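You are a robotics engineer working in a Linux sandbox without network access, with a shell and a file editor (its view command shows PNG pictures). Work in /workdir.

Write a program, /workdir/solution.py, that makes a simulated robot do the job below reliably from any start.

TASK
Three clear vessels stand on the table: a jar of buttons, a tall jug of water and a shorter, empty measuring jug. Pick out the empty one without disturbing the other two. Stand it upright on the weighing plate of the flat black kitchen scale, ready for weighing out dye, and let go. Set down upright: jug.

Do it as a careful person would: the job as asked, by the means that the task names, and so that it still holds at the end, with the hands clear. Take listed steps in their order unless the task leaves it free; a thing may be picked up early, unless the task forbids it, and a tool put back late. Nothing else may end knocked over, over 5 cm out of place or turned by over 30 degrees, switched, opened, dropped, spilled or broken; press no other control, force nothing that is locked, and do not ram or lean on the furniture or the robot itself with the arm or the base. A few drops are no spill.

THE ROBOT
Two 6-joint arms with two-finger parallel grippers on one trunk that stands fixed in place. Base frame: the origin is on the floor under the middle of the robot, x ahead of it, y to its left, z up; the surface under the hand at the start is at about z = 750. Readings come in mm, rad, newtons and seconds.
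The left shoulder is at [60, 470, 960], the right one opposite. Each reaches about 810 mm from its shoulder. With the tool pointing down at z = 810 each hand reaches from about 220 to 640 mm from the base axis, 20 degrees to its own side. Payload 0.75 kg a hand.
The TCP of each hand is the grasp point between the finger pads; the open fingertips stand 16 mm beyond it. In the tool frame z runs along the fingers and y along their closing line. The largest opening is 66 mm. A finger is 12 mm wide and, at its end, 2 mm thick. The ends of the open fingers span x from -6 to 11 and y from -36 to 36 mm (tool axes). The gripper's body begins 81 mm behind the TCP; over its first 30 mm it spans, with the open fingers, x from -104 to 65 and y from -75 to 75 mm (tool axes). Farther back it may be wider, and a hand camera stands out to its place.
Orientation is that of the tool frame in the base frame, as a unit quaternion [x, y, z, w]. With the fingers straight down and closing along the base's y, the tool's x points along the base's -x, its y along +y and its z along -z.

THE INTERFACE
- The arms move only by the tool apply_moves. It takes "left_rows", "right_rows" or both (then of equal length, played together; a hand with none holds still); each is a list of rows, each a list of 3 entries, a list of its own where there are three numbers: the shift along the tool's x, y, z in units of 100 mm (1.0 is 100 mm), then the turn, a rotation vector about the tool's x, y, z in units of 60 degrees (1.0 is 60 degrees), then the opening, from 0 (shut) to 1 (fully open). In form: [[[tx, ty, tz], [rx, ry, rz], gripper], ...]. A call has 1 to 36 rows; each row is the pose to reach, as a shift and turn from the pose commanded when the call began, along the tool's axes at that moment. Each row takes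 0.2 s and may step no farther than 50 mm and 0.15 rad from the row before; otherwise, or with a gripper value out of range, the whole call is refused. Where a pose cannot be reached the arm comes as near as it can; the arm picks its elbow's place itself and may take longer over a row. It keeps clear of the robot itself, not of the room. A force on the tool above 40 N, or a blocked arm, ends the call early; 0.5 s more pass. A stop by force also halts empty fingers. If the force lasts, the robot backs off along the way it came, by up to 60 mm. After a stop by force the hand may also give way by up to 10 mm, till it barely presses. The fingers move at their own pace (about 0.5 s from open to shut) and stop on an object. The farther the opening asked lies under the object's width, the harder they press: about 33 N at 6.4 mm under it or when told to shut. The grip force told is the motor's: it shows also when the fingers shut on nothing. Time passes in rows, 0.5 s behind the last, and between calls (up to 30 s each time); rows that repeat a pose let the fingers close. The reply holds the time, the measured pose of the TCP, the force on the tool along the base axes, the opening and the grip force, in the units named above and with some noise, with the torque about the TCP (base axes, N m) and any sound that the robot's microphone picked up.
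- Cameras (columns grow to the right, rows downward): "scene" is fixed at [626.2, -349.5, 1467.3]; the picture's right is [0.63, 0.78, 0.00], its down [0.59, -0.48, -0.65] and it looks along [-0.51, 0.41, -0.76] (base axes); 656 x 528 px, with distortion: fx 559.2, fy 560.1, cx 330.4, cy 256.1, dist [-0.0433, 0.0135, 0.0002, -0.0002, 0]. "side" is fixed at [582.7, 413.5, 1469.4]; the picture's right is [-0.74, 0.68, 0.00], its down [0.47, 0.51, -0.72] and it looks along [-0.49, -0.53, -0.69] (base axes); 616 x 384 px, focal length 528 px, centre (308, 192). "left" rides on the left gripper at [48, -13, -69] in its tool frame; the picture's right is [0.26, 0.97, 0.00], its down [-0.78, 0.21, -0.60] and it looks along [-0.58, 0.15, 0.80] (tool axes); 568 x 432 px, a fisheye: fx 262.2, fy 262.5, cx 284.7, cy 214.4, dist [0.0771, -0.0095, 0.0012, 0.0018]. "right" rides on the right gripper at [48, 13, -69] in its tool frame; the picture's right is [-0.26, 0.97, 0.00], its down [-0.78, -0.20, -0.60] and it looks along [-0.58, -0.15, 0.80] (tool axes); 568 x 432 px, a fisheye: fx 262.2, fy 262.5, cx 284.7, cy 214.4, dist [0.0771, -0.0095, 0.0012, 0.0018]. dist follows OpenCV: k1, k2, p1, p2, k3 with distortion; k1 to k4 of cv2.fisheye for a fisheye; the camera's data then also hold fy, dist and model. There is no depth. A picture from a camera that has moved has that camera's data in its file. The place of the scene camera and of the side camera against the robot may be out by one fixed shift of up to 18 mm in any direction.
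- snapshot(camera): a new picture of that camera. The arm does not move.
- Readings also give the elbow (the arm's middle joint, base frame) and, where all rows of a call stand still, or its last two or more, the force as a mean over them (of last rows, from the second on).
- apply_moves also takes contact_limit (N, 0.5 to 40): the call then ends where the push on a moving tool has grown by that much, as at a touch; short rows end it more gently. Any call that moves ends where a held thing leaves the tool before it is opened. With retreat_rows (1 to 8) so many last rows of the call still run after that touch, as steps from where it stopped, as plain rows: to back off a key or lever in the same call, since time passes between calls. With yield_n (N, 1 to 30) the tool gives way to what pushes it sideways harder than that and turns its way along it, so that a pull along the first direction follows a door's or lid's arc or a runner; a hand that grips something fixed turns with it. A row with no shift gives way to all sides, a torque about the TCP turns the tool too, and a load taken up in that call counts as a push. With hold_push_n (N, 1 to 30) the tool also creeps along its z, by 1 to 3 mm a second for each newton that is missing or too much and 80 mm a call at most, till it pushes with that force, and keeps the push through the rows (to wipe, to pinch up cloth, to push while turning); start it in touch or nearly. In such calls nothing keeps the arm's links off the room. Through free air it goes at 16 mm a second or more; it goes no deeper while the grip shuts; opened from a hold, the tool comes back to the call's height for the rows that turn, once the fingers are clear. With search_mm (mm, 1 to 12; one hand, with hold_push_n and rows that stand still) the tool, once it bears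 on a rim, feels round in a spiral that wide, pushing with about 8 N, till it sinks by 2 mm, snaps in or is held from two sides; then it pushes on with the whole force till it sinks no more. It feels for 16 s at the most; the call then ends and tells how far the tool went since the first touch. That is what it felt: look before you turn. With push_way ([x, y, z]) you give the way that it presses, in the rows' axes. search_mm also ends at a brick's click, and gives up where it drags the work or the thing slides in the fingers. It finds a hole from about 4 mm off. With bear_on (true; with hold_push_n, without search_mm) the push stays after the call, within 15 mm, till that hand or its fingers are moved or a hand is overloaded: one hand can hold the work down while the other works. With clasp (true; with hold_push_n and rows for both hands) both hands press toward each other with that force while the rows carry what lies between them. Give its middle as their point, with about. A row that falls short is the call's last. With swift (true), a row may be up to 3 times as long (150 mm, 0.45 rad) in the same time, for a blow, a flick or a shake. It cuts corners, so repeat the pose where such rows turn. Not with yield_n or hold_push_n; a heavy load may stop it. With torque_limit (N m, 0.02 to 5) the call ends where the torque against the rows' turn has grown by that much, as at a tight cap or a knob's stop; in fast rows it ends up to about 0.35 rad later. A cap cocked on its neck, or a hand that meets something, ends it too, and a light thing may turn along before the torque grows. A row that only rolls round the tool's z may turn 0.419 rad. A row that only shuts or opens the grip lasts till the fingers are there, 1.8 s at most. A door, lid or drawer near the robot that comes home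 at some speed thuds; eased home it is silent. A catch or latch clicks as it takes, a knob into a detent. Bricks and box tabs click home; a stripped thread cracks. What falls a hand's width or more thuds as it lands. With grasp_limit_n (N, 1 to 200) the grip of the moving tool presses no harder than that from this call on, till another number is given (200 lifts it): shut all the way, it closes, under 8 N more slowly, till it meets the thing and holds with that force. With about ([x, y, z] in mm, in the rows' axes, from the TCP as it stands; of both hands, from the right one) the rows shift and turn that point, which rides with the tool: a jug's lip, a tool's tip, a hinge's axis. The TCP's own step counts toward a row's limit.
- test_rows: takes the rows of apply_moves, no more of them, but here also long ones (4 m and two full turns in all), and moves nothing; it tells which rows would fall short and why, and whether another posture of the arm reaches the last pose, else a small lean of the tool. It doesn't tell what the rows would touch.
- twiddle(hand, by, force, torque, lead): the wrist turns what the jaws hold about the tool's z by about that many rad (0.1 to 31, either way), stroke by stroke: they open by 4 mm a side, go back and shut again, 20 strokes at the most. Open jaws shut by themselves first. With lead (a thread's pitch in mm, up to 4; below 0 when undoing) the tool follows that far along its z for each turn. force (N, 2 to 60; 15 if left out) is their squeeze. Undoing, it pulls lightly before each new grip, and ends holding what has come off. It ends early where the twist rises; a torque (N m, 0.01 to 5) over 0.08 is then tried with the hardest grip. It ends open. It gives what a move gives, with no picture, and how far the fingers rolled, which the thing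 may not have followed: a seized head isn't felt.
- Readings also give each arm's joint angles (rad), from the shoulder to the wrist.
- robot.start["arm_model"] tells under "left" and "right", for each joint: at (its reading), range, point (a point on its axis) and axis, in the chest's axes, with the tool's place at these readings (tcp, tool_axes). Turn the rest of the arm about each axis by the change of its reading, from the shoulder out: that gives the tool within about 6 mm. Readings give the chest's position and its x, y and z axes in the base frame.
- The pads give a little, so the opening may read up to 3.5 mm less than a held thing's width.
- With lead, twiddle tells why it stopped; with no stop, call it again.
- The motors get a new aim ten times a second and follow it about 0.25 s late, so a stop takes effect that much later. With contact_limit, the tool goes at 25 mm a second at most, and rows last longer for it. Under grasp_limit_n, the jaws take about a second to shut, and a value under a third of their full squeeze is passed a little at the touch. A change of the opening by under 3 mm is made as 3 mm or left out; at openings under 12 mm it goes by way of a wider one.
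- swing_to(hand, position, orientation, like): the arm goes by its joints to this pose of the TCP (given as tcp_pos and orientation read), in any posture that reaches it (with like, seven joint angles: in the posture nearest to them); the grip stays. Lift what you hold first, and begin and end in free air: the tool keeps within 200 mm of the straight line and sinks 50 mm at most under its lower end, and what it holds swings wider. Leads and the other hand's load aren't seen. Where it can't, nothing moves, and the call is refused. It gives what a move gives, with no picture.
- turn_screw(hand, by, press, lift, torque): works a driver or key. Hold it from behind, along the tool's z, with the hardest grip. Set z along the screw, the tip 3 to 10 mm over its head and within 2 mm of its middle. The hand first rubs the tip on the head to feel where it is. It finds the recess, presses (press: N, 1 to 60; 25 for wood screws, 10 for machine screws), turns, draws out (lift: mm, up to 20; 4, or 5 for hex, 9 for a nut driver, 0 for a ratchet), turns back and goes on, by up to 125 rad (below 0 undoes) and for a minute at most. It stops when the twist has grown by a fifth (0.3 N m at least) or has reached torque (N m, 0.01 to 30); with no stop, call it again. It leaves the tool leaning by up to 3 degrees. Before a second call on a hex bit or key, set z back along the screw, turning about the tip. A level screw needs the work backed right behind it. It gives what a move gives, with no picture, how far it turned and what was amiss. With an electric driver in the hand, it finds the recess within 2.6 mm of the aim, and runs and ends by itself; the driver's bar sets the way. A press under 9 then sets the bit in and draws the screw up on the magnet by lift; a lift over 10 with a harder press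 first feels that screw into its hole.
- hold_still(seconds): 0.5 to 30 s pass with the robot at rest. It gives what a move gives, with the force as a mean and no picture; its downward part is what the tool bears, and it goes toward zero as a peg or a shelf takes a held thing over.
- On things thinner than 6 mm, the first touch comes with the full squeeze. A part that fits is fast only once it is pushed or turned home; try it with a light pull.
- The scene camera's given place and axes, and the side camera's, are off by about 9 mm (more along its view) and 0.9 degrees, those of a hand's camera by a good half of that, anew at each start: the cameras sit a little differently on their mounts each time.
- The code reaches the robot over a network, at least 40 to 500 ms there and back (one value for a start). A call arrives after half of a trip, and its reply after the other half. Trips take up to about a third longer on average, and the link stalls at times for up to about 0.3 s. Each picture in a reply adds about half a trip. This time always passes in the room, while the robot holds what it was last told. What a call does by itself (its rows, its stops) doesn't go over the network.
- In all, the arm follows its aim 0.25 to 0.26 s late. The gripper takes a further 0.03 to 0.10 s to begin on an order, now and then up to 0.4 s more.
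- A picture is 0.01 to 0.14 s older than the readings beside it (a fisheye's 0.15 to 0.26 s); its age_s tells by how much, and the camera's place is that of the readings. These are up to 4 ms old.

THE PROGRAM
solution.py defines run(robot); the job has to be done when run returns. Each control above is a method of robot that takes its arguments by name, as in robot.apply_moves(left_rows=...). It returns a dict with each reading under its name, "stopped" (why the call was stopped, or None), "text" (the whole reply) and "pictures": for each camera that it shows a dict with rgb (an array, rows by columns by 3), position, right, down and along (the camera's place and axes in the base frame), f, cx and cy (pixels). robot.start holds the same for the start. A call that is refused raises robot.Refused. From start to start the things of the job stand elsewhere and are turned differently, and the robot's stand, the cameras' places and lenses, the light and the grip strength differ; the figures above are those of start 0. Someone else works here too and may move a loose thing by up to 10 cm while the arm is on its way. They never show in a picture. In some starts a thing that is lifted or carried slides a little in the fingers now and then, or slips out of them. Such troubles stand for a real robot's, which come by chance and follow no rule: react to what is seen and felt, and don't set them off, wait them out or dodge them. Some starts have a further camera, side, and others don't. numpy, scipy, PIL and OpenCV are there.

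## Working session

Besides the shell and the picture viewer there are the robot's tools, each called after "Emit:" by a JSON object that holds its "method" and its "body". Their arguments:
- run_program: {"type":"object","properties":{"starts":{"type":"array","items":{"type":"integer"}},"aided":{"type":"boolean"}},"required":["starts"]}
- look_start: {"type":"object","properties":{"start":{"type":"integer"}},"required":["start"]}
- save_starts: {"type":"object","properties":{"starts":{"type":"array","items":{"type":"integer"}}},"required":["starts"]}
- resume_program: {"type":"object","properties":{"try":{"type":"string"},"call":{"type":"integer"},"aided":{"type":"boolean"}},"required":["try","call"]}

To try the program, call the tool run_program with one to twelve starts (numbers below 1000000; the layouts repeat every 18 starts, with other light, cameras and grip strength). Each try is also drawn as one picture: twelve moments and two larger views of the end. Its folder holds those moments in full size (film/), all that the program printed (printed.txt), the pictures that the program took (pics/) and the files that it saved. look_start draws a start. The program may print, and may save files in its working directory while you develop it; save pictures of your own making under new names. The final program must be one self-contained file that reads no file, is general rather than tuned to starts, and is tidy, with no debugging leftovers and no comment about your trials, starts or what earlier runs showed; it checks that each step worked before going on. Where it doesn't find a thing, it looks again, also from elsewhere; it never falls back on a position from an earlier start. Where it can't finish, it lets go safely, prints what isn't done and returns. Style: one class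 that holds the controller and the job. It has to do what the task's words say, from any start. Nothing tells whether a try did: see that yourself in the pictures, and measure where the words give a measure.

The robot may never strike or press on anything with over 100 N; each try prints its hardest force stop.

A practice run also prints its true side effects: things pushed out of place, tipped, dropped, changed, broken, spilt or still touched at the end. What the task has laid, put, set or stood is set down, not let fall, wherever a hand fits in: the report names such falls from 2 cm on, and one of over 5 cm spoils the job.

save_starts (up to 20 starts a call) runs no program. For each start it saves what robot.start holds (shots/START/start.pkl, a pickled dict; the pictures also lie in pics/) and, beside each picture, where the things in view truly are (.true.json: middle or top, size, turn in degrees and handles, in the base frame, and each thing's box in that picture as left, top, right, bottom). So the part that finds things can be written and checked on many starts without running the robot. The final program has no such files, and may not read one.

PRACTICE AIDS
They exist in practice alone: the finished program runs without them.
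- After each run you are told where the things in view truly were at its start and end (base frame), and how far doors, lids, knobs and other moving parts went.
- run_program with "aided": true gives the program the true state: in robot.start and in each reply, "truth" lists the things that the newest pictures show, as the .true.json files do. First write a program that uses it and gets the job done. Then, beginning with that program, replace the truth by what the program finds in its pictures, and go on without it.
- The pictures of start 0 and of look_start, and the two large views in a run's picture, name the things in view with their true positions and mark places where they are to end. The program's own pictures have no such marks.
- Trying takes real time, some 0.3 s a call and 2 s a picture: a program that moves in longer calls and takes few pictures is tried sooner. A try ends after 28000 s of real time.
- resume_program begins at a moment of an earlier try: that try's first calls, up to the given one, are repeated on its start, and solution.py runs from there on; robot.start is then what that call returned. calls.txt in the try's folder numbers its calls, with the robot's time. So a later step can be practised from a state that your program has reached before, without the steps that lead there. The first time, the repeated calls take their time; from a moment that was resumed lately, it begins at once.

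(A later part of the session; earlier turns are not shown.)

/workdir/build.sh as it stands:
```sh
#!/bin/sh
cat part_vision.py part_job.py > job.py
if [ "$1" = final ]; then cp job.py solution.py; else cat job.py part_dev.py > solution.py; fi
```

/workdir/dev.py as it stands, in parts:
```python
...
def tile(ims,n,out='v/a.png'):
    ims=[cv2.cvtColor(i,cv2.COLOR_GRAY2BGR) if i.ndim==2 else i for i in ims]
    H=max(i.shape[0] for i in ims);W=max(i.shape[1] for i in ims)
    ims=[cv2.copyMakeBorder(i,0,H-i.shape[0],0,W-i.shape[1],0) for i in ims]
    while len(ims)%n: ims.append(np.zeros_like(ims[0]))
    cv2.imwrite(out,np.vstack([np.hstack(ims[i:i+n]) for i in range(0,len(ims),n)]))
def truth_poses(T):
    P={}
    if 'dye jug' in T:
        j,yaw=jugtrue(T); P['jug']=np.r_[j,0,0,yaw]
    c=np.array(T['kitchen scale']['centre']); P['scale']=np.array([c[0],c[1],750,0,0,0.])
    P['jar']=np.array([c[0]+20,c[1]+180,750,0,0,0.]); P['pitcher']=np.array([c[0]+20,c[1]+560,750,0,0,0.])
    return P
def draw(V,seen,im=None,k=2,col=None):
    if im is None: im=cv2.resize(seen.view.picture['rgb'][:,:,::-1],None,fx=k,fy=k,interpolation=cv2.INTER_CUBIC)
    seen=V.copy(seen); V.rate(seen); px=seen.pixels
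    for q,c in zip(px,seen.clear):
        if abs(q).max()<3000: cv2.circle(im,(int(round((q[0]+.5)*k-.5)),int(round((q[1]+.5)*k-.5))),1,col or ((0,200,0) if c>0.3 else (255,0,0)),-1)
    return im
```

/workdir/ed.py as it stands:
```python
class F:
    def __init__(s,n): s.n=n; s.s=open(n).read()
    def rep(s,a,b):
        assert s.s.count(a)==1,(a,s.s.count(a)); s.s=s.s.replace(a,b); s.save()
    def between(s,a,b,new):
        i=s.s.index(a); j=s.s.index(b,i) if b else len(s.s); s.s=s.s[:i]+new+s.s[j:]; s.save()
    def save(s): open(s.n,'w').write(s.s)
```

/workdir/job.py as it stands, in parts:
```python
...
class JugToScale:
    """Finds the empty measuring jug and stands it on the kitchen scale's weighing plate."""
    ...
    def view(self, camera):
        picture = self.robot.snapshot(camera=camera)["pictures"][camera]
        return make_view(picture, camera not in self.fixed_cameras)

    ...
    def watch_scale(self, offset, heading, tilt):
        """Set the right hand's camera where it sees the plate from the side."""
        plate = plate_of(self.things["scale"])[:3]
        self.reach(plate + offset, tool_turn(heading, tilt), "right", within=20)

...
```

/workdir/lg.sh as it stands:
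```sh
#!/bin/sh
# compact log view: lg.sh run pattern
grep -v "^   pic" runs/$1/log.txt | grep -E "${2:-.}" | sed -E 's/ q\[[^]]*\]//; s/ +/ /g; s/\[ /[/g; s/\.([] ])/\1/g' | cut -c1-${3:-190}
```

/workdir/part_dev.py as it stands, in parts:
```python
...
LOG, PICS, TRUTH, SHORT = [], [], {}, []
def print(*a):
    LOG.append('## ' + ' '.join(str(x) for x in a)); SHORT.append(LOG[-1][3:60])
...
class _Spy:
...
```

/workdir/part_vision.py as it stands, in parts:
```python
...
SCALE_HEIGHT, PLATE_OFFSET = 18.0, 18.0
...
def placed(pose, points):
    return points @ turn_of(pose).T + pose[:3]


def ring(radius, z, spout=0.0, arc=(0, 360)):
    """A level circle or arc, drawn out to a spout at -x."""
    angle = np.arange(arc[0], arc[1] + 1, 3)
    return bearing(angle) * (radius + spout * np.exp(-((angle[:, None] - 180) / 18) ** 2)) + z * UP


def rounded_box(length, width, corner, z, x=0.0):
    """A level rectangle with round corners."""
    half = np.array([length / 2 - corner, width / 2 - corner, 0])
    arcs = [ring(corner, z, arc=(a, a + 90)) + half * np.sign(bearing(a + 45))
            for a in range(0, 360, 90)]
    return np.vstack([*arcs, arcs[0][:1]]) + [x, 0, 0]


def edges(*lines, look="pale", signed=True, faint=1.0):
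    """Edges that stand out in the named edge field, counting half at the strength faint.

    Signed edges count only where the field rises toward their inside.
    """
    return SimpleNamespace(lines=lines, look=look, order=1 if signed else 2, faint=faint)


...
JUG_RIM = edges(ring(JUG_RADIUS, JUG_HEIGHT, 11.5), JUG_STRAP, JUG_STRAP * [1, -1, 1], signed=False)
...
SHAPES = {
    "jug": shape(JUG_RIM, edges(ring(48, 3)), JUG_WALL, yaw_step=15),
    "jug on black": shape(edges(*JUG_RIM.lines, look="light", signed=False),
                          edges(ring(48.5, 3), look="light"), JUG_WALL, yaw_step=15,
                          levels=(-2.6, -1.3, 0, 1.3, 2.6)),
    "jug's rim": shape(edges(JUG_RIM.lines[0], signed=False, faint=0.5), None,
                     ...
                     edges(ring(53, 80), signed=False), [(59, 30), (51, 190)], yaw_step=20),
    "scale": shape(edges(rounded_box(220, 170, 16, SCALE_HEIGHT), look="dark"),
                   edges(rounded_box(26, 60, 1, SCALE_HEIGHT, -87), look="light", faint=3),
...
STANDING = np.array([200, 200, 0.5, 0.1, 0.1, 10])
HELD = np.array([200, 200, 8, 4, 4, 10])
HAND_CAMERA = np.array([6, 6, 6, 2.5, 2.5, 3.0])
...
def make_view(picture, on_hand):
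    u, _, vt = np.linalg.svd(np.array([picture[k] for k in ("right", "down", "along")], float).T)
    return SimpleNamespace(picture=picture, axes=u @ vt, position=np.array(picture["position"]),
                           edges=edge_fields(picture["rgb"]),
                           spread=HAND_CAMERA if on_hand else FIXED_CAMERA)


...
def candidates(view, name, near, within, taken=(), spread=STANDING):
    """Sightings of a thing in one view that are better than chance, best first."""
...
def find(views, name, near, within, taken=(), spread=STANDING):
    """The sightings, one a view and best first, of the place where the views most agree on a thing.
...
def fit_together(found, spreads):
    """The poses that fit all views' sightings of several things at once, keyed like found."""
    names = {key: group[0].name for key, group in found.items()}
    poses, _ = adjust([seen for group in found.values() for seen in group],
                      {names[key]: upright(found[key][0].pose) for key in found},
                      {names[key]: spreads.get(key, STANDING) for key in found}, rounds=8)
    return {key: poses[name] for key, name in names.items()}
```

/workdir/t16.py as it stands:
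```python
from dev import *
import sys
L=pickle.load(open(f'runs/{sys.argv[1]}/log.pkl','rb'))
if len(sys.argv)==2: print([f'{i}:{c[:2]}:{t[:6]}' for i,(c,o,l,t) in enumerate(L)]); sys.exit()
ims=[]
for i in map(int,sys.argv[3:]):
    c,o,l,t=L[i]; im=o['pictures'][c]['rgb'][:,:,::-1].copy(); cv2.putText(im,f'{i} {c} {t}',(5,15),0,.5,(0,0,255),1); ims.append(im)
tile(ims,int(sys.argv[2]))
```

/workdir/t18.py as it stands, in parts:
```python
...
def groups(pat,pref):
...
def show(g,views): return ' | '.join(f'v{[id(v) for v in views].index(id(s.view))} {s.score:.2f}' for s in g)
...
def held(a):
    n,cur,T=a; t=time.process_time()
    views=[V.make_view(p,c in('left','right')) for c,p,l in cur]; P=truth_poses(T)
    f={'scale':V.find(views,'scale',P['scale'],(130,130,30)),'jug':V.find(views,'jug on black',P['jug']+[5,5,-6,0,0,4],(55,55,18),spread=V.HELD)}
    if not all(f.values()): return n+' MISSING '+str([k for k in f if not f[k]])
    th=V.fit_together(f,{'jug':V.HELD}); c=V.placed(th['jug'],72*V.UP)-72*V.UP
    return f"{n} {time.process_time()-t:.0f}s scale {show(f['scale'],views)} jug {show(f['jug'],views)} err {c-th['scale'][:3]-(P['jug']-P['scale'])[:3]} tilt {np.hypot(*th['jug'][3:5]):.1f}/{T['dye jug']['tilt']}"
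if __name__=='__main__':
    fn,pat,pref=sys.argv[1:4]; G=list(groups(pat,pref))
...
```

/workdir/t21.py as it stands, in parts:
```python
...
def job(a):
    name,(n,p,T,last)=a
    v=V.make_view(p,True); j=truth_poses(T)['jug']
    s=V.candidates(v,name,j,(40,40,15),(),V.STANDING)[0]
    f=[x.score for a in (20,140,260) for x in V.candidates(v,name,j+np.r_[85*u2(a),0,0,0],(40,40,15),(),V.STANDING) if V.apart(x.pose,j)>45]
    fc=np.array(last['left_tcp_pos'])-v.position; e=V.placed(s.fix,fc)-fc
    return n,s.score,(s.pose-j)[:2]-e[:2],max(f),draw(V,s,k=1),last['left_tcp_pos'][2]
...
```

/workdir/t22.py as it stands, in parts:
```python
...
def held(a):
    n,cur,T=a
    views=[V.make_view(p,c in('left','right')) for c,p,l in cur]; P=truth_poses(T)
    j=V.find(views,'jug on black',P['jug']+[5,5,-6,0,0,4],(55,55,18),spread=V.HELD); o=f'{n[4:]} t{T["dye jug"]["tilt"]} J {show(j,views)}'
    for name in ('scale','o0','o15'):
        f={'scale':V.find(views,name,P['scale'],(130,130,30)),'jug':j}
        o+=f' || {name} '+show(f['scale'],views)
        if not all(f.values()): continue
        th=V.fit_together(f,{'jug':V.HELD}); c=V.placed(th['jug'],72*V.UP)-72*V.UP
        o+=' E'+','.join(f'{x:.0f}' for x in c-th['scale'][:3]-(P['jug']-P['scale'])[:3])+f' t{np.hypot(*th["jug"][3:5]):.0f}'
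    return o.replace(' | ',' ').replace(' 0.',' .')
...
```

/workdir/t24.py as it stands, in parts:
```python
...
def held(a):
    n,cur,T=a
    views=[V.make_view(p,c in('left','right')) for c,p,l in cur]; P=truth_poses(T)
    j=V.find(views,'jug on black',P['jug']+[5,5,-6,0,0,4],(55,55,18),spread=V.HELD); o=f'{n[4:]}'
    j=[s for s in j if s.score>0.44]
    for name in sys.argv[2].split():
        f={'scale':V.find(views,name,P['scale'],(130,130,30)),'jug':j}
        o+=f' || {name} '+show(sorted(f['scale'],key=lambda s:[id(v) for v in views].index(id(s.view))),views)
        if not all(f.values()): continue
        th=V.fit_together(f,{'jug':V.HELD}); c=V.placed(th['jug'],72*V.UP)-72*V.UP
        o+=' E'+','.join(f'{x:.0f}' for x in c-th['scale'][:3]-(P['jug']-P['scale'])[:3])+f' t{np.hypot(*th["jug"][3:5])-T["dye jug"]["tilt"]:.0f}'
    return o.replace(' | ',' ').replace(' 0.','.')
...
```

```bash
cd /workdir && cat t15.py; cat slide.py; python - <<'E'
import pickle,numpy as np
L=pickle.load(open('/workdir/runs/008_start21/log.pkl','rb'))
for i,(c,o,l,t) in enumerate(L):
    for x in o.get('truth',[]):
        if x['name']=='lid': print(i,c,t,round(l['time']),x['centre'],x['yaw'])
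E
```

```text
from dev import *
import job as V,time
from scipy.spatial.transform import Rotation as Rot
np.set_printoptions(suppress=True,linewidth=200,precision=1)
for s in range(18):
    d,T=start(s); TT={t['name']:t for c in T for t in T[c]}; P=truth_poses(TT)
    t=time.time(); r=V.plan_carry(P,[])
    print(s,P['jar'][:2],P['jug'][:2]-P['jar'][:2],P['jug'][5],f'tilt {r.tilt} h {r.headings[[0,-1]].round()} gap {r.gap:.0f} reach {r.reach:.0f} lift {r.feet[0,2]-750} rad {V.apart(r.feet[len(r.feet)//2], P["jar"]):.0f} cost {r.cost:.0f} {time.time()-t:.1f}s')
import re,glob,sys,numpy as np
for f in sorted(glob.glob(f'runs/{sys.argv[1]}/log.txt')):
    out=[]
    for l in open(f).read().split('\n'):
        if ('carry.reach' in l or 'pinch.set_grip' in l or 'centre.reach' in l) and 'JUG' in l:
            v=[np.array(x.split(),float) for x in re.findall(r'\[([^]]*)\]',l.split(' y')[0])]
            w=re.search(r' w([\d.]+)',l)[1]; t=re.search(r' t(\d+)',l)[1]
            out.append(('| ' if 'set_grip' in l else '')+f'{v[0][2]+v[1][2]-v[-1][2]:.0f}/{float(w):.0f}/{t}')
    print(f.split('/')[1][3:],' '.join(out[:16]))
0 left survey.view_from 8 [340.0, -10.0, 917.0] -90.0
1 left survey.view_from 12 [340.0, -10.0, 917.0] -90.0
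2 right survey.view_from 14 [340.0, -10.0, 917.0] -90.0
3 scene survey 14 [340.0, -10.0, 917.0] -90.0
4 side survey 14 [340.0, -10.0, 917.0] -90.0
5 left approach.jug_under_hand 42 [340.0, -10.0, 917.0] -90.0
6 left approach.jug_under_hand 42 [340.0, -10.0, 917.0] -90.0
7 left approach.jug_under_hand 46 [340.0, -10.0, 917.0] -90.0
8 left approach.jug_under_hand 46 [340.0, -10.0, 917.0] -90.0
9 left survey.view_from 70 [340.0, -10.0, 917.0] -90.0
10 left survey.view_from 74 [340.0, -10.0, 917.0] -90.0
11 right survey 74 [340.0, -10.0, 917.0] -90.0
12 scene survey 74 [340.0, -10.0, 917.0] -90.0
13 side survey 74 [340.0, -10.0, 917.0] -90.0
14 left approach.jug_under_hand 98 [340.0, -10.0, 917.0] -90.0
15 left approach.jug_under_hand 98 [340.0, -10.0, 917.0] -90.0
16 left approach.jug_under_hand 102 [340.0, -10.0, 917.0] -90.0
17 left approach.jug_under_hand 102 [340.0, -10.0, 917.0] -90.0
18 left survey.view_from 160 [340.0, -10.0, 917.0] -90.0
19 left survey.view_from 164 [340.0, -10.0, 917.0] -90.0
20 right survey 164 [340.0, -10.0, 917.0] -90.0
21 scene survey 164 [340.0, -10.0, 917.0] -90.0
22 side survey 164 [340.0, -10.0, 917.0] -90.0
23 left approach.jug_under_hand 188 [340.0, -10.0, 917.0] -90.0
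24 left approach.jug_under_hand 188 [340.0, -10.0, 917.0] -90.0
25 left approach.jug_under_hand 191 [340.0, -10.0, 917.0] -90.0
26 left approach.jug_under_hand 191 [340.0, -10.0, 917.0] -90.0
27 right centre.held_jug_and_plate 227 [341.0, -17.0, 917.0] -96.0
28 scene centre.held_jug_and_plate 227 [341.0, -17.0, 917.0] -96.0
29 side centre.held_jug_and_plate 227 [341.0, -17.0, 917.0] -96.0
30 right centre.held_jug_and_plate 232 [341.0, -17.0, 917.0] -96.0
31 scene centre.held_jug_and_plate 232 [341.0, -17.0, 917.0] -96.0
32 side centre.held_jug_and_plate 232 [341.0, -17.0, 917.0] -96.0
33 left survey.view_from 262 [341.0, -17.0, 917.0] -96.0
34 left survey.view_from 266 [341.0, -17.0, 917.0] -96.0
35 right survey 266 [341.0, -17.0, 917.0] -96.0
36 scene survey 266 [341.0, -17.0, 917.0] -96.0
37 side survey 266 [341.0, -17.0, 917.0] -96.0
```

```bash
cd /workdir && python t16.py 008_start20 | tr ',' '\n' | grep centre | tr '\n' ' '; python t16.py 008_start20 3 9 12 15 10 13 16
```

```text
 '9:ri:centre'  '10:sc:centre'  '11:si:centre'  '12:ri:centre'  '13:sc:centre'  '14:si:centre'  '15:ri:centre'  '16:sc:centre'  '17:si:centre' 
```

View /workdir/v/a.png

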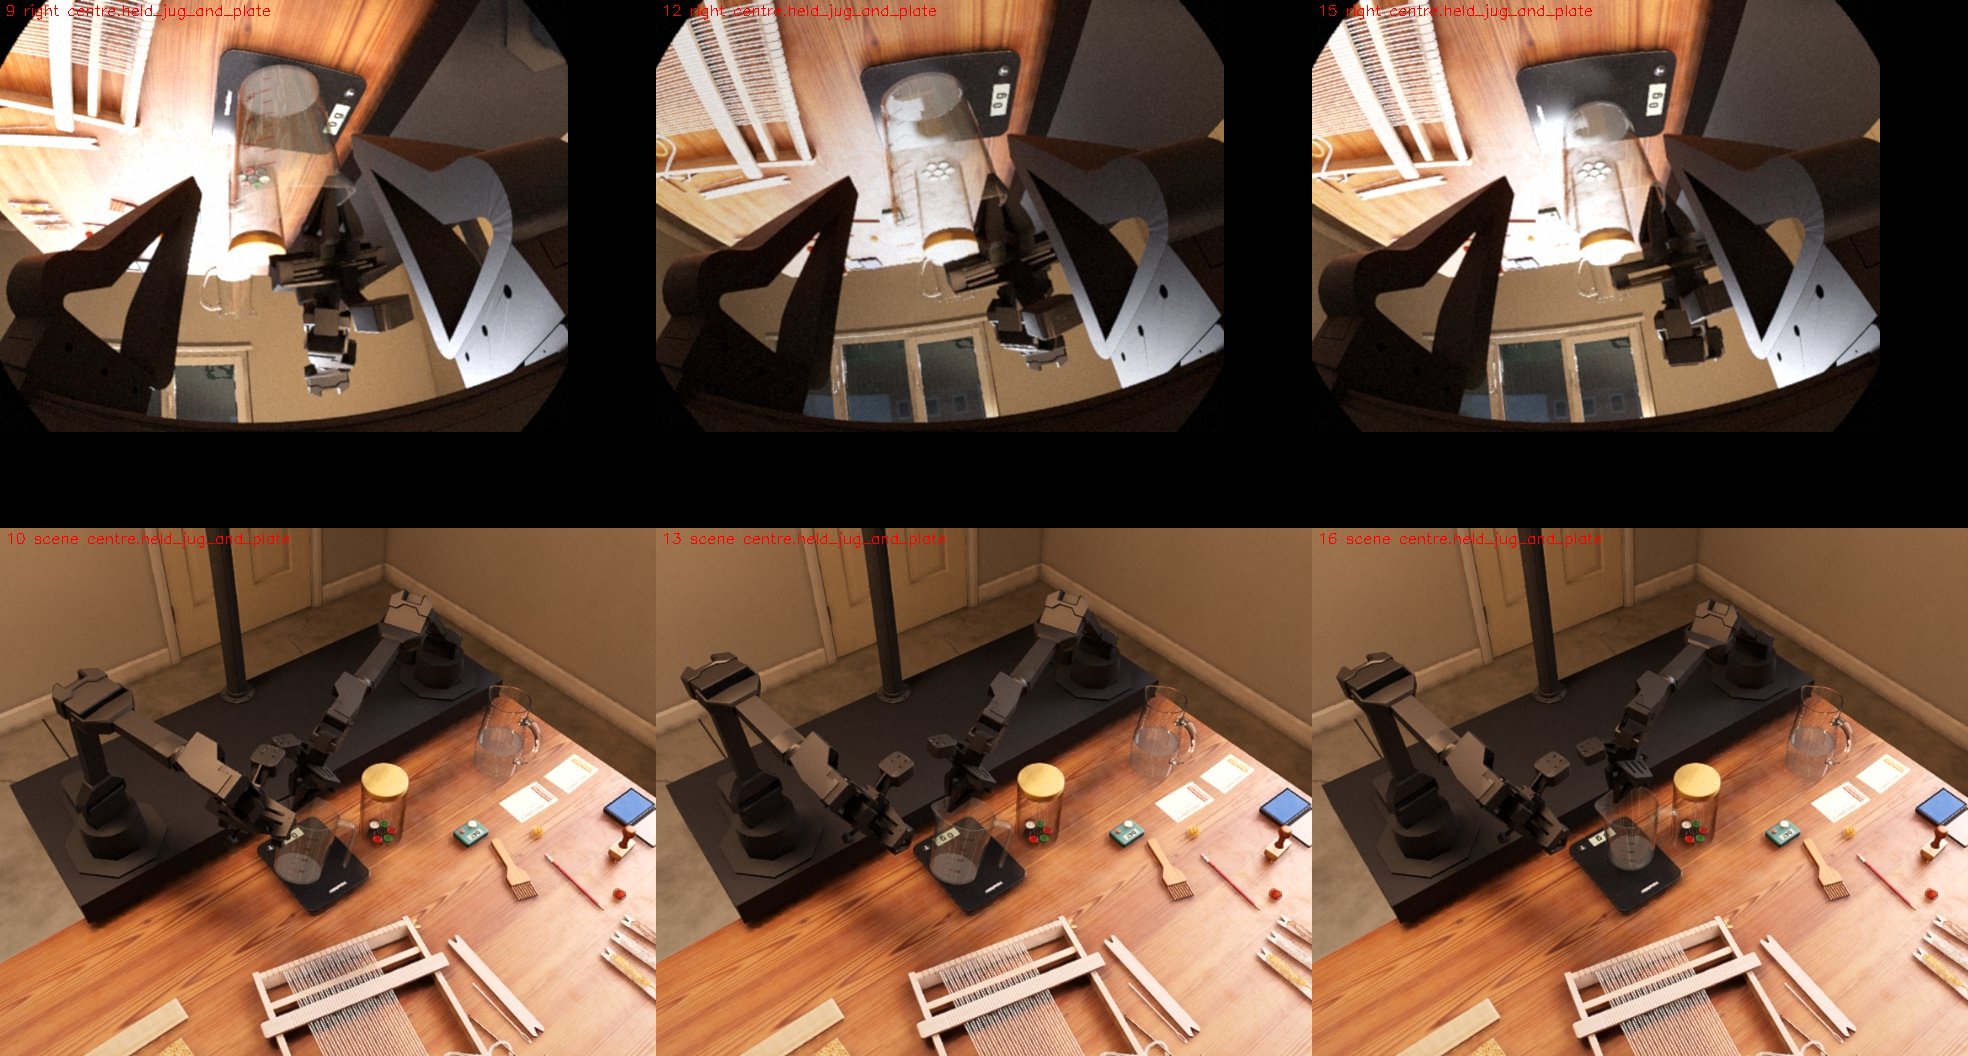

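```bash
cd /workdir && cat > t26.py <<'E'
from t18 import *
def held(a):
    n,cur,T=a
    views=[V.make_view(p,c in('left','right')) for c,p,l in cur]; P=truth_poses(T); l=cur[0][2]
    sc=V.find(views,'scale',P['scale'],(130,130,30)); o=f'{n[4:]} t{T["dye jug"]["tilt"]}'
    near=P['jug']+[5,5,0,0,0,4]; near[2]=l['left_tcp_pos'][2]-125
    for tip in (4,7):
        H=np.array([200,200,8,tip,tip,10])
        j=V.find(views,'jug on black',near,(55,55,18),spread=H)
        o+=' || '+show(sorted(j,key=lambda s:[id(v) for v in views].index(id(s.view))),views)
        for th_ in (.42,.46):
            f={'scale':sc,'jug':[s for s in j if s.score>th_]}
            if not all(f.values()): o+=' -'; continue
            th=V.fit_together(f,{'jug':H}); c=V.placed(th['jug'],72*V.UP)-72*V.UP
            o+=' E'+','.join(f'{x:.0f}' for x in c-th['scale'][:3]-(P['jug']-P['scale'])[:3])+f't{np.hypot(*th["jug"][3:5])-T["dye jug"]["tilt"]:.0f}'
    return o.replace(' | ',' ').replace(' 0.','.')
if __name__=='__main__':
    for r in Pool(2).imap(held,list(groups(sys.argv[1],'centre'))): print(r,flush=True)
E
python t26.py '00[5-8]*' | cut -c1-200
```

```text
start0/7 t7 || v0.58 v1.64 v2.53 E2,-3,5t-1 E2,-3,5t-1 || v0.59 v1.63 v2.53 E2,-3,5t-1 E2,-3,5t-1
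start0/10 t7 || v0.59 v1.62 v2.51 E3,-4,6t-1 E3,-4,6t-1 || v0.59 v1.62 v2.51 E3,-4,6t-1 E3,-4,6t-1
start3/14 t4 || v0.58 v2.50 E3,-3,6t-1 E3,-3,6t-1 || v0.58 v2.50 E3,-3,7t-1 E3,-3,7t-1
start3/17 t4 || v0.54 v2.49 E3,-4,4t-1 E3,-4,4t-1 || v0.54 v2.48 E3,-3,4t-1 E3,-3,4t-1
start13/13 t1 || v0.51 v1.60 v2.41 E3,-3,5t0 E3,-3,5t0 || v0.51 v1.60 v2.42 E3,-3,5t0 E3,-3,5t0
start13/16 t2 || v0.50 v1.63 v2.40 E7,-6,8t0 E7,-6,8t0 || v0.50 v1.63 E7,-6,8t0 E7,-6,8t0
start14/7 t2 || v0.58 v1.60 v2.43 E3,0,0t-1 E3,0,2t-0 || v0.58 v1.60 v2.42 E-3,2,-0t1 E3,0,2t-0
start15/7 t7 || v0.50 v1.60 E5,-1,1t-2 E5,-1,1t-2 || v0.51 v1.59 E5,-2,1t-2 E5,-2,1t-2
start15/10 t2 || v0.54 v1.57 E9,-3,3t-1 E9,-3,3t-1 || v0.54 v1.57 E9,-3,3t-0 E9,-3,3t-0
start16/7 t4 || v0.55 v1.66 E2,-4,6t0 E2,-4,6t0 || v0.55 v1.66 v2.41 E2,-4,6t0 E2,-4,6t0
start16/10 t1 || v0.51 v1.63 E2,-4,7t1 E2,-4,7t1 || v0.51 v1.63 E2,-4,7t1 E2,-4,7t1
start18/9 t1 || v0.59 v2.48 E5,-5,6t1 E5,-5,6t1 || v0.59 v2.48 E5,-5,6t1 E5,-5,6t1
start18/12 t2 || v0.58 v2.51 E5,-5,6t-1 E5,-5,6t-1 || v0.58 v2.52 E5,-5,6t-1 E5,-5,6t-1
start21/13 t9 || v0.57 v2.69 E2,-0,2t-0 E2,-0,2t-0 || v0.57 v2.68 E2,-0,2t-0 E2,-0,2t-0
start22/15 t2 || v0.61 v2.38 E4,-4,9t1 E4,-4,9t1 || v0.61 v2.45 E4,-5,9t1 E4,-4,9t1
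start22/18 t1 || v0.52 v1.40 v2.42 E5,-6,9t0 E5,-6,9t0 || v0.52 v1.41 v2.41 E4,-6,9t0 E4,-6,9t0
start22/21 t3 || v0.56 v2.42 E4,-5,8t-0 E4,-5,8t-0 || v0.55 E3,-5,8t-0 E3,-5,8t-0
start22/24 t1 || v0.53 E3,-4,7t-1 E3,-4,7t-1 || v0.53 v2.39 E3,-4,7t-1 E3,-4,7t-1
start33/18 t11 || v0.43 v1.56 E-0,-5,-8t-3 E4,-5,14t0 || v0.42 v1.58 E2,-6,-8t-3 E4,-5,16t0
start19/9 t4 || v0.53 v1.67 v2.42 E7,-8,14t2 E5,-4,10t1 || v0.53 v1.67 v2.44 E5,-5,11t1 E5,-4,10t1
start19/12 t1 || v0.60 v1.71 v2.43 E4,-2,8t0 E5,-3,7t-1 || v0.60 v1.71 v2.46 E3,-2,7t0 E5,-3,7t-1
start20/9 t19 || v1.55 E11,-11,21t-3 E11,-11,21t-3 || v0.48 v1.55 E3,-4,9t-1 E3,-4,9t-1
start20/12 t19 || v0.44 v1.61 E-2,-1,-3t-6 E8,-8,15t-2 || v0.45 v1.60 E-2,-0,-3t-6 E8,-8,15t-1
start20/15 t1 || v0.41 v1.61 v2.44 E4,-3,9t2 E9,-10,18t2 || v0.41 v1.61 v2.44 E4,-4,9t4 E8,-10,18t2
start21/27 t6 || v0.55 v2.58 E3,-2,5t-1 E3,-2,5t-1 || v0.54 v2.58 E3,-2,5t-1 E3,-2,5t-1
start21/30 t0 || v0.56 v2.50 E2,-2,7t1 E2,-2,7t1 || v0.56 v2.51 E2,-2,7t0 E2,-2,7t0
start23/9 t12 || v0.52 v1.52 v2.43 E-13,7,-0t4 E0,-4,8t-0 || v0.53 v1.53 E0,-4,7t0 E0,-4,7t0
start23/12 t0 || v0.57 v1.52 v2.40 E-0,-4,11t2 E-0,-4,11t2 || v0.57 v1.52 v2.41 E-0,-4,11t2 E-0,-4,11t2
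start24/9 t7 || v0.62 v1.58 v2.59 E2,-3,6t0 E2,-3,6t0 || v0.62 v1.58 v2.59 E2,-3,6t0 E2,-3,6t0
start24/12 t1 || v0.59 v1.60 v2.54 E3,-3,5t0 E3,-3,5t0 || v0.59 v1.60 v2.54 E2,-3,5t0 E2,-3,5t0
start25/9 t5 || v0.57 v2.49 E1,-3,7t0 E1,-3,7t0 || v0.58 v1.36 v2.49 E1,-3,7t0 E1,-3,7t0
start25/12 t2 || v0.56 v2.40 E4,-3,8t-1 E4,-3,8t-1 || v0.56 v2.40 E4,-3,8t-1 E4,-3,8t-1
```

```bash
cd /workdir && cat > t27.py <<'E'
from t18 import *
H=np.array([200,200,8,7,7,10])
def setv(ds,rf,rr,zf):
    V.SHAPES['scale'].top=V.edges(V.rounded_box(220-ds,170-ds,16,18),look='dark')
    S=V.SHAPES['jug on black']; S.lower=V.edges(V.ring(rf,zf),look='light'); S.top=V.edges(V.ring(rr,145,11.5),*V.JUG_RIM.lines[1:],look='light',signed=False)
def held(a):
    var,(n,cur,T)=a; setv(*var)
    views=[V.make_view(p,c in('left','right')) for c,p,l in cur]; P=truth_poses(T); l=cur[0][2]
    sc=V.find(views,'scale',P['scale'],(30,30,6))
    near=P['jug']+[5,5,0,0,0,4]; near[2]=l['left_tcp_pos'][2]-125
    j=[s for s in V.find(views,'jug on black',near,(55,55,18),spread=H) if s.score>.46]; out={}
    for key,jj in [('all',j)]+[([id(v) for v in views].index(id(s.view)),[s]) for s in j]:
        if not jj: continue
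        th=V.fit_together({'scale':sc,'jug':jj},{'jug':H}); c=V.placed(th['jug'],72*V.UP)-72*V.UP
        out[key]=np.r_[c-th['scale'][:3]-(P['jug']-P['scale'])[:3],100*jj[0].score]
    return out
if __name__=='__main__':
    G=list(groups('00[5-8]*','centre'))
    for var in eval(sys.argv[1]):
        R=Pool(2).map(held,[(var,g) for g in G]); o=str(var)
        for k in('all',0,1,2):
            E=np.array([r[k] for r in R if k in r]); o+=f'  {k} n{len(E)} {E.mean(0).round()} sd{E[:,:3].std(0).round()}'
        print(o.replace('. ',' ').replace('.]',']'),flush=True)
E
python t27.py '[(0,48.5,58.7,3),(2,48.5,58.7,3),(0,49.5,58.7,3),(2,49.5,58.7,3),(2,49.5,59.3,3),(2,49.5,58.7,6)]'
```

```text
(0, 48.5, 58.7, 3)  all n32 [ 3 -4  8 60] sd[2 2 3]  0 n29 [ 4 -4  7 56] sd[1 1 2]  1 n19 [ 7 -5 17 60] sd[6 3 6]  2 n12 [ 4  1  3 53] sd[10  4 20]
(2, 48.5, 58.7, 3)  all n32 [ 2 -2  5 60] sd[2 2 3]  0 n29 [ 2 -2  5 56] sd[1 1 2]  1 n19 [ 4 -3 11 60] sd[5 2 6]  2 n12 [ 4  1 -2 53] sd[10  4 19]
(0, 49.5, 58.7, 3)  all n32 [ 2 -3  7 59] sd[1 2 2]  0 n28 [ 3 -3  7 56] sd[1 1 2]  1 n19 [ 5 -4 14 61] sd[6 2 6]  2 n12 [ 4  1 -1 53] sd[10  4 19]
(2, 49.5, 58.7, 3)  all n32 [ 1 -1  4 59] sd[1 1 2]  0 n28 [ 2 -1  4 56] sd[1 1 2]  1 n19 [ 3 -2  8 61] sd[4 2 6]  2 n12 [ 5  0 -5 53] sd[10  3 19]
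(2, 49.5, 59.3, 3)  all n32 [ 1 -1  3 60] sd[1 2 3]  0 n27 [ 2 -0  4 56] sd[1 1 2]  1 n19 [ 2 -1  6 61] sd[4 2 6]  2 n12 [ 3 -1 -6 53] sd[ 7  3 16]
(2, 49.5, 58.7, 6)  all n32 [ 2 -2  3 59] sd[2 2 3]  0 n28 [ 2 -2  3 55] sd[1 1 2]  1 n19 [ 5 -3 10 61] sd[6 2 6]  2 n12 [ 5  1 -6 53] sd[10  4 20]
```

```bash
cd /workdir && python - <<'E'
from ed import F
f=F('part_vision.py')
f.rep('edges(ring(48.5, 3), look="light")','edges(ring(49.5, 3), look="light")')
f.rep('rounded_box(220, 170, 16, SCALE_HEIGHT)','rounded_box(218, 168, 16, SCALE_HEIGHT)')
f.rep('HELD = np.array([200, 200, 8, 4, 4, 10])','HELD = np.array([200, 200, 8, 7, 7, 10])')
E
./build.sh; grep -n "" runs/008_start20/calls.txt | sed -n '26,45p' | cut -c1-120; grep -n "" runs/008_start25/calls.txt | sed -n '28,42p' | cut -c1-120
cat job.py part_dev.py > solution.py; cat >> solution.py <<'E'
def run(robot):
    J = JugToScale(_Spy(robot)); J.opening['left'] = 0.0
    plate = np.array(TRUTH['kitchen scale pan']['top']) if 'kitchen scale pan' in TRUTH else np.array(PLATE)
    J.things['scale'] = np.r_[plate - [18, 0, 18], 0, 0, 0]
    for post in [((55, -150, 290), 115, 22), ((55, -150, 350), 115, 8), ((20, -160, 350), 100, 8), ((110, -120, 320), 135, 15), ((120, -110, 370), 135, 5), ((-50, -170, 340), 70, 10), ((55, -170, 400), 115, 5)]:
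        J.watch_scale(*post); J.view('right'); J.view('scene')
    pickle.dump(PICS, open('log.pkl', 'wb')); open('log.txt', 'w').write('\n'.join(LOG) + '\n')
PLATE=[338.,-140,768]
E
```

```text
26:26 58.2 s apply_moves
27:27 60.0 s apply_moves
28:28 61.8 s apply_moves
29:29 63.5 s apply_moves
30:30 63.6 s snapshot
31:31 63.7 s snapshot
32:32 63.8 s snapshot
33:33 66.7 s apply_moves
34:34 66.8 s snapshot
35:35 66.9 s snapshot
36:36 67.0 s snapshot
37:37 70.3 s apply_moves
38:38 70.3 s snapshot
39:39 70.4 s snapshot
40:40 70.5 s snapshot
41:41 73.5 s apply_moves
42:42 74.8 s apply_moves
43:43 76.2 s apply_moves
44:44 77.4 s apply_moves
45:45 78.5 s apply_moves
28:28 64.0 s apply_moves
29:29 66.0 s apply_moves
30:30 66.2 s snapshot
31:31 66.5 s snapshot
32:32 66.9 s snapshot
33:33 70.0 s apply_moves
34:34 71.2 s apply_moves
35:35 71.4 s snapshot
36:36 71.7 s snapshot
37:37 72.1 s snapshot
38:38 75.2 s apply_moves
39:39 76.6 s apply_moves
40:40 77.9 s apply_moves
41:41 79.2 s apply_moves
42:42 80.3 s apply_moves
```

Emit:
{"method": "resume_program", "body": {"try": "008_start20", "call": 37, "aided": true}}

```text
start 20: the program ran to its end; ended at 85 s after 21 calls; force stops 0; side effects: dye jug is still touched; picture: runs/009_start20/film.png
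truly, at the start (base frame, mm): dye jug middle [283.0, 213.0, 822.0], turned 45.0 degrees; kitchen scale pan top [338.0, -140.0, 768.0], turned -90.0 degrees; lid middle [340.0, 40.0, 917.0], turned -90.0 degrees; button jar middle [340.0, 40.0, 832.0], turned -90.0 degrees; kitchen scale middle [320.0, -140.0, 759.0], turned -90.0 degrees; kitchen scale tare button middle [234.0, -195.0, 769.0], slid to -0.0 (shut 0.0, open 2.0); button middle [328.0, 61.0, 757.0], turned 100.0 degrees; row counter reset key middle [459.0, 180.0, 771.0], slid to -0.0 (shut 0.0, open 2.0); button middle [328.0, 19.0, 757.0], turned -160.0 degrees; row counter count key middle [459.0, 214.0, 771.0], slid to -0.0 (shut 0.0, open 2.0); button middle [352.0, 61.0, 757.0], turned 50.0 degrees; water jug middle [364.0, 420.0, 855.0], turned 0.0 degrees; button middle [352.0, 19.0, 757.0], turned -110.0 degrees; button middle [316.0, 40.0, 757.0], turned 150.0 degrees; button middle [340.0, 40.0, 757.0], turned 0.0 degrees; button middle [365.0, 40.0, 757.0], turned -60.0 degrees
truly, at the end (base frame, mm): dye jug middle [339.0, -118.0, 871.0], turned 50.0 degrees; kitchen scale pan top [338.0, -140.0, 768.0], turned -90.0 degrees; kitchen scale middle [320.0, -140.0, 759.0], turned -90.0 degrees; kitchen scale tare button middle [234.0, -195.0, 769.0], slid to -0.0 (shut 0.0, open 2.0); lid middle [340.0, 40.0, 917.0], turned -90.0 degrees; button jar middle [340.0, 40.0, 832.0], turned -90.0 degrees; button middle [328.0, 19.0, 757.0], turned -160.0 degrees; button middle [352.0, 19.0, 757.0], turned -110.0 degrees; button middle [316.0, 40.0, 757.0], turned 150.0 degrees; button middle [340.0, 40.0, 757.0], turned 0.0 degrees; button middle [365.0, 40.0, 757.0], turned -60.0 degrees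; button middle [328.0, 61.0, 757.0], turned 100.0 degrees; button middle [352.0, 61.0, 757.0], turned 50.0 degrees; warp beam middle [533.0, -238.0, 764.0], turned to -0.0 degrees (shut 0.0, open -14.0); warp beam wing nut middle [576.0, -69.0, 764.0], turned to 0.0 degrees (shut 0.0, open 180.0); row counter reset key middle [459.0, 180.0, 771.0], slid to -0.0 (shut 0.0, open 2.0)
truly, parts that move: kitchen scale tare button slides from 0 (shut) to 2 (open) mm: -0 at the start, -0 to -0 on the way, -0 at the end; row counter reset key slides from 0 (shut) to 2 (open) mm: -0 at the start, -0 to -0 on the way, -0 at the end; row counter count key slides from 0 (shut) to 2 (open) mm: -0 at the start, -0 to -0 on the way, -0 at the end; warp beam turns from 0 (shut) to -14 (open) degrees: -0 at the start, -0 to -0 on the way, -0 at the end; warp beam wing nut turns from 0 (shut) to 180 (open) degrees: 0 at the start, 0 to 0 on the way, 0 at the end
```

```bash
cd /workdir && ./lg.sh 009_start20 . 130; cat > t28.py <<'E'
from t18 import *
L=pickle.load(open(f'runs/{sys.argv[1]}/log.pkl','rb')); T={}
for c,o,l,t in L:
    for x in o['truth']: T[x['name']]=x
P=truth_poses(T); ims=[]
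for c,o,l,t in L:
    v=V.make_view(o['pictures'][c],c=='right'); near=P['jug']+[5,5,4,0,0,4]
    sc=V.candidates(v,'scale',P['scale'],(30,30,6)); j=V.candidates(v,'jug on black',near,(55,55,18),spread=V.HELD); e=''
    if sc and j:
        th=V.fit_together({'scale':sc[:1],'jug':j[:1]},{'jug':V.HELD}); cc=V.placed(th['jug'],72*V.UP)-72*V.UP; e=cc-th['scale'][:3]-(P['jug']-P['scale'])[:3]
    print(c,[round(s.score,2) for s in sc[:1]+j[:1]],e)
    if c=='right': ims.append((draw(V,j[0],k=1) if j else v.picture['rgb'][:,:,::-1])[:300,100:480])
tile(ims,4)
E
python t28.py 009_start20
```

```text
71.8 r watch_scale.reach n5 [393 -290 1058] e[-4.3 -2.7 5.5] r[0.1 -1 -0.7] F[-14 -4 -7] w65.9 g0.2 JUG [329.7 -129.1 801 ] y50 t1
73.4 r watch_scale.reach n4 [393 -290 1118] e[0 0.4 0.8] r[0.4 -0.1 0.4] F[-14 -7 -11] w65.9 g0.0 JUG [329.7 -129.1 801 ] y50 t1 
75.0 r watch_scale.reach n4 [358 -300 1118] e[5 3.5 -5.8] r[-0.9 1 0.2] F[15 6 8] w65.9 g0.1 JUG [329.7 -129.1 801 ] y50 t1 
77.5 r watch_scale.reach n8 [448 -260 1088] e[-4.7 -2.2 8.4] r[0.5 -1.1 -0.2] F[-19 -6 -10] w65.9 g0.0 JUG [329.7 -129.1 801 ] y50
78.9 r watch_scale.reach n3 [458 -250 1138] e[1.6 0.6 0.5] r[0 0.3 -0.2] F[-22 -11 -17] w65.9 g0.2 JUG [329.7 -129.1 800 ] y50 t1 
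82.2 r watch_scale.reach n13 [288 -310 1108] e[2.8 0.6 -4.3] r[-0.6 0.7 0.5] F[12 6 7] w65.9 g0.0 JUG [329.7 -129.1 800 ] y50 t1 
84.8 r watch_scale.reach n9 [393 -310 1168] e[-4.5 -2.6 3.4] r[0.8 -1 -0.4] F[-15 -5 -13] w65.9 g0.0 JUG [329.7 -129.1 799 ] y50 t
right [np.float64(0.81), np.float64(0.54)] [ 4.8 -3.2  5.1]
scene [np.float64(0.79), np.float64(0.57)] [-2.5 -1.2  6.1]
right [np.float64(0.83), np.float64(0.48)] [ 1.5 -4.8  8.9]
scene [np.float64(0.85), np.float64(0.57)] [ 3.1 -7.  14.1]
right [np.float64(0.8), np.float64(0.51)] [ 2.5 -1.7  3.4]
scene [np.float64(0.85), np.float64(0.6)] [ 0.4 -3.4  7.9]
right [np.float64(0.83), np.float64(0.58)] [ 1.  -2.4  2. ]
scene [np.float64(0.79), np.float64(0.55)] [-6.5  2.2 -1.9]
right [np.float64(0.78), np.float64(0.52)] [-0.8 -2.3  2.3]
scene [np.float64(0.85), np.float64(0.6)] [-1.2 -3.6  6.7]
right [np.float64(0.72), np.float64(0.53)] [-3.1  1.4 -1.6]
scene [np.float64(0.84), np.float64(0.61)] [ 0.9 -2.9  6.8]
right [np.float64(0.84), np.float64(0.46)] [ 3.7 -4.3 13.5]
scene [np.float64(0.85), np.float64(0.62)] [ 0.3 -4.1  7.4]
```

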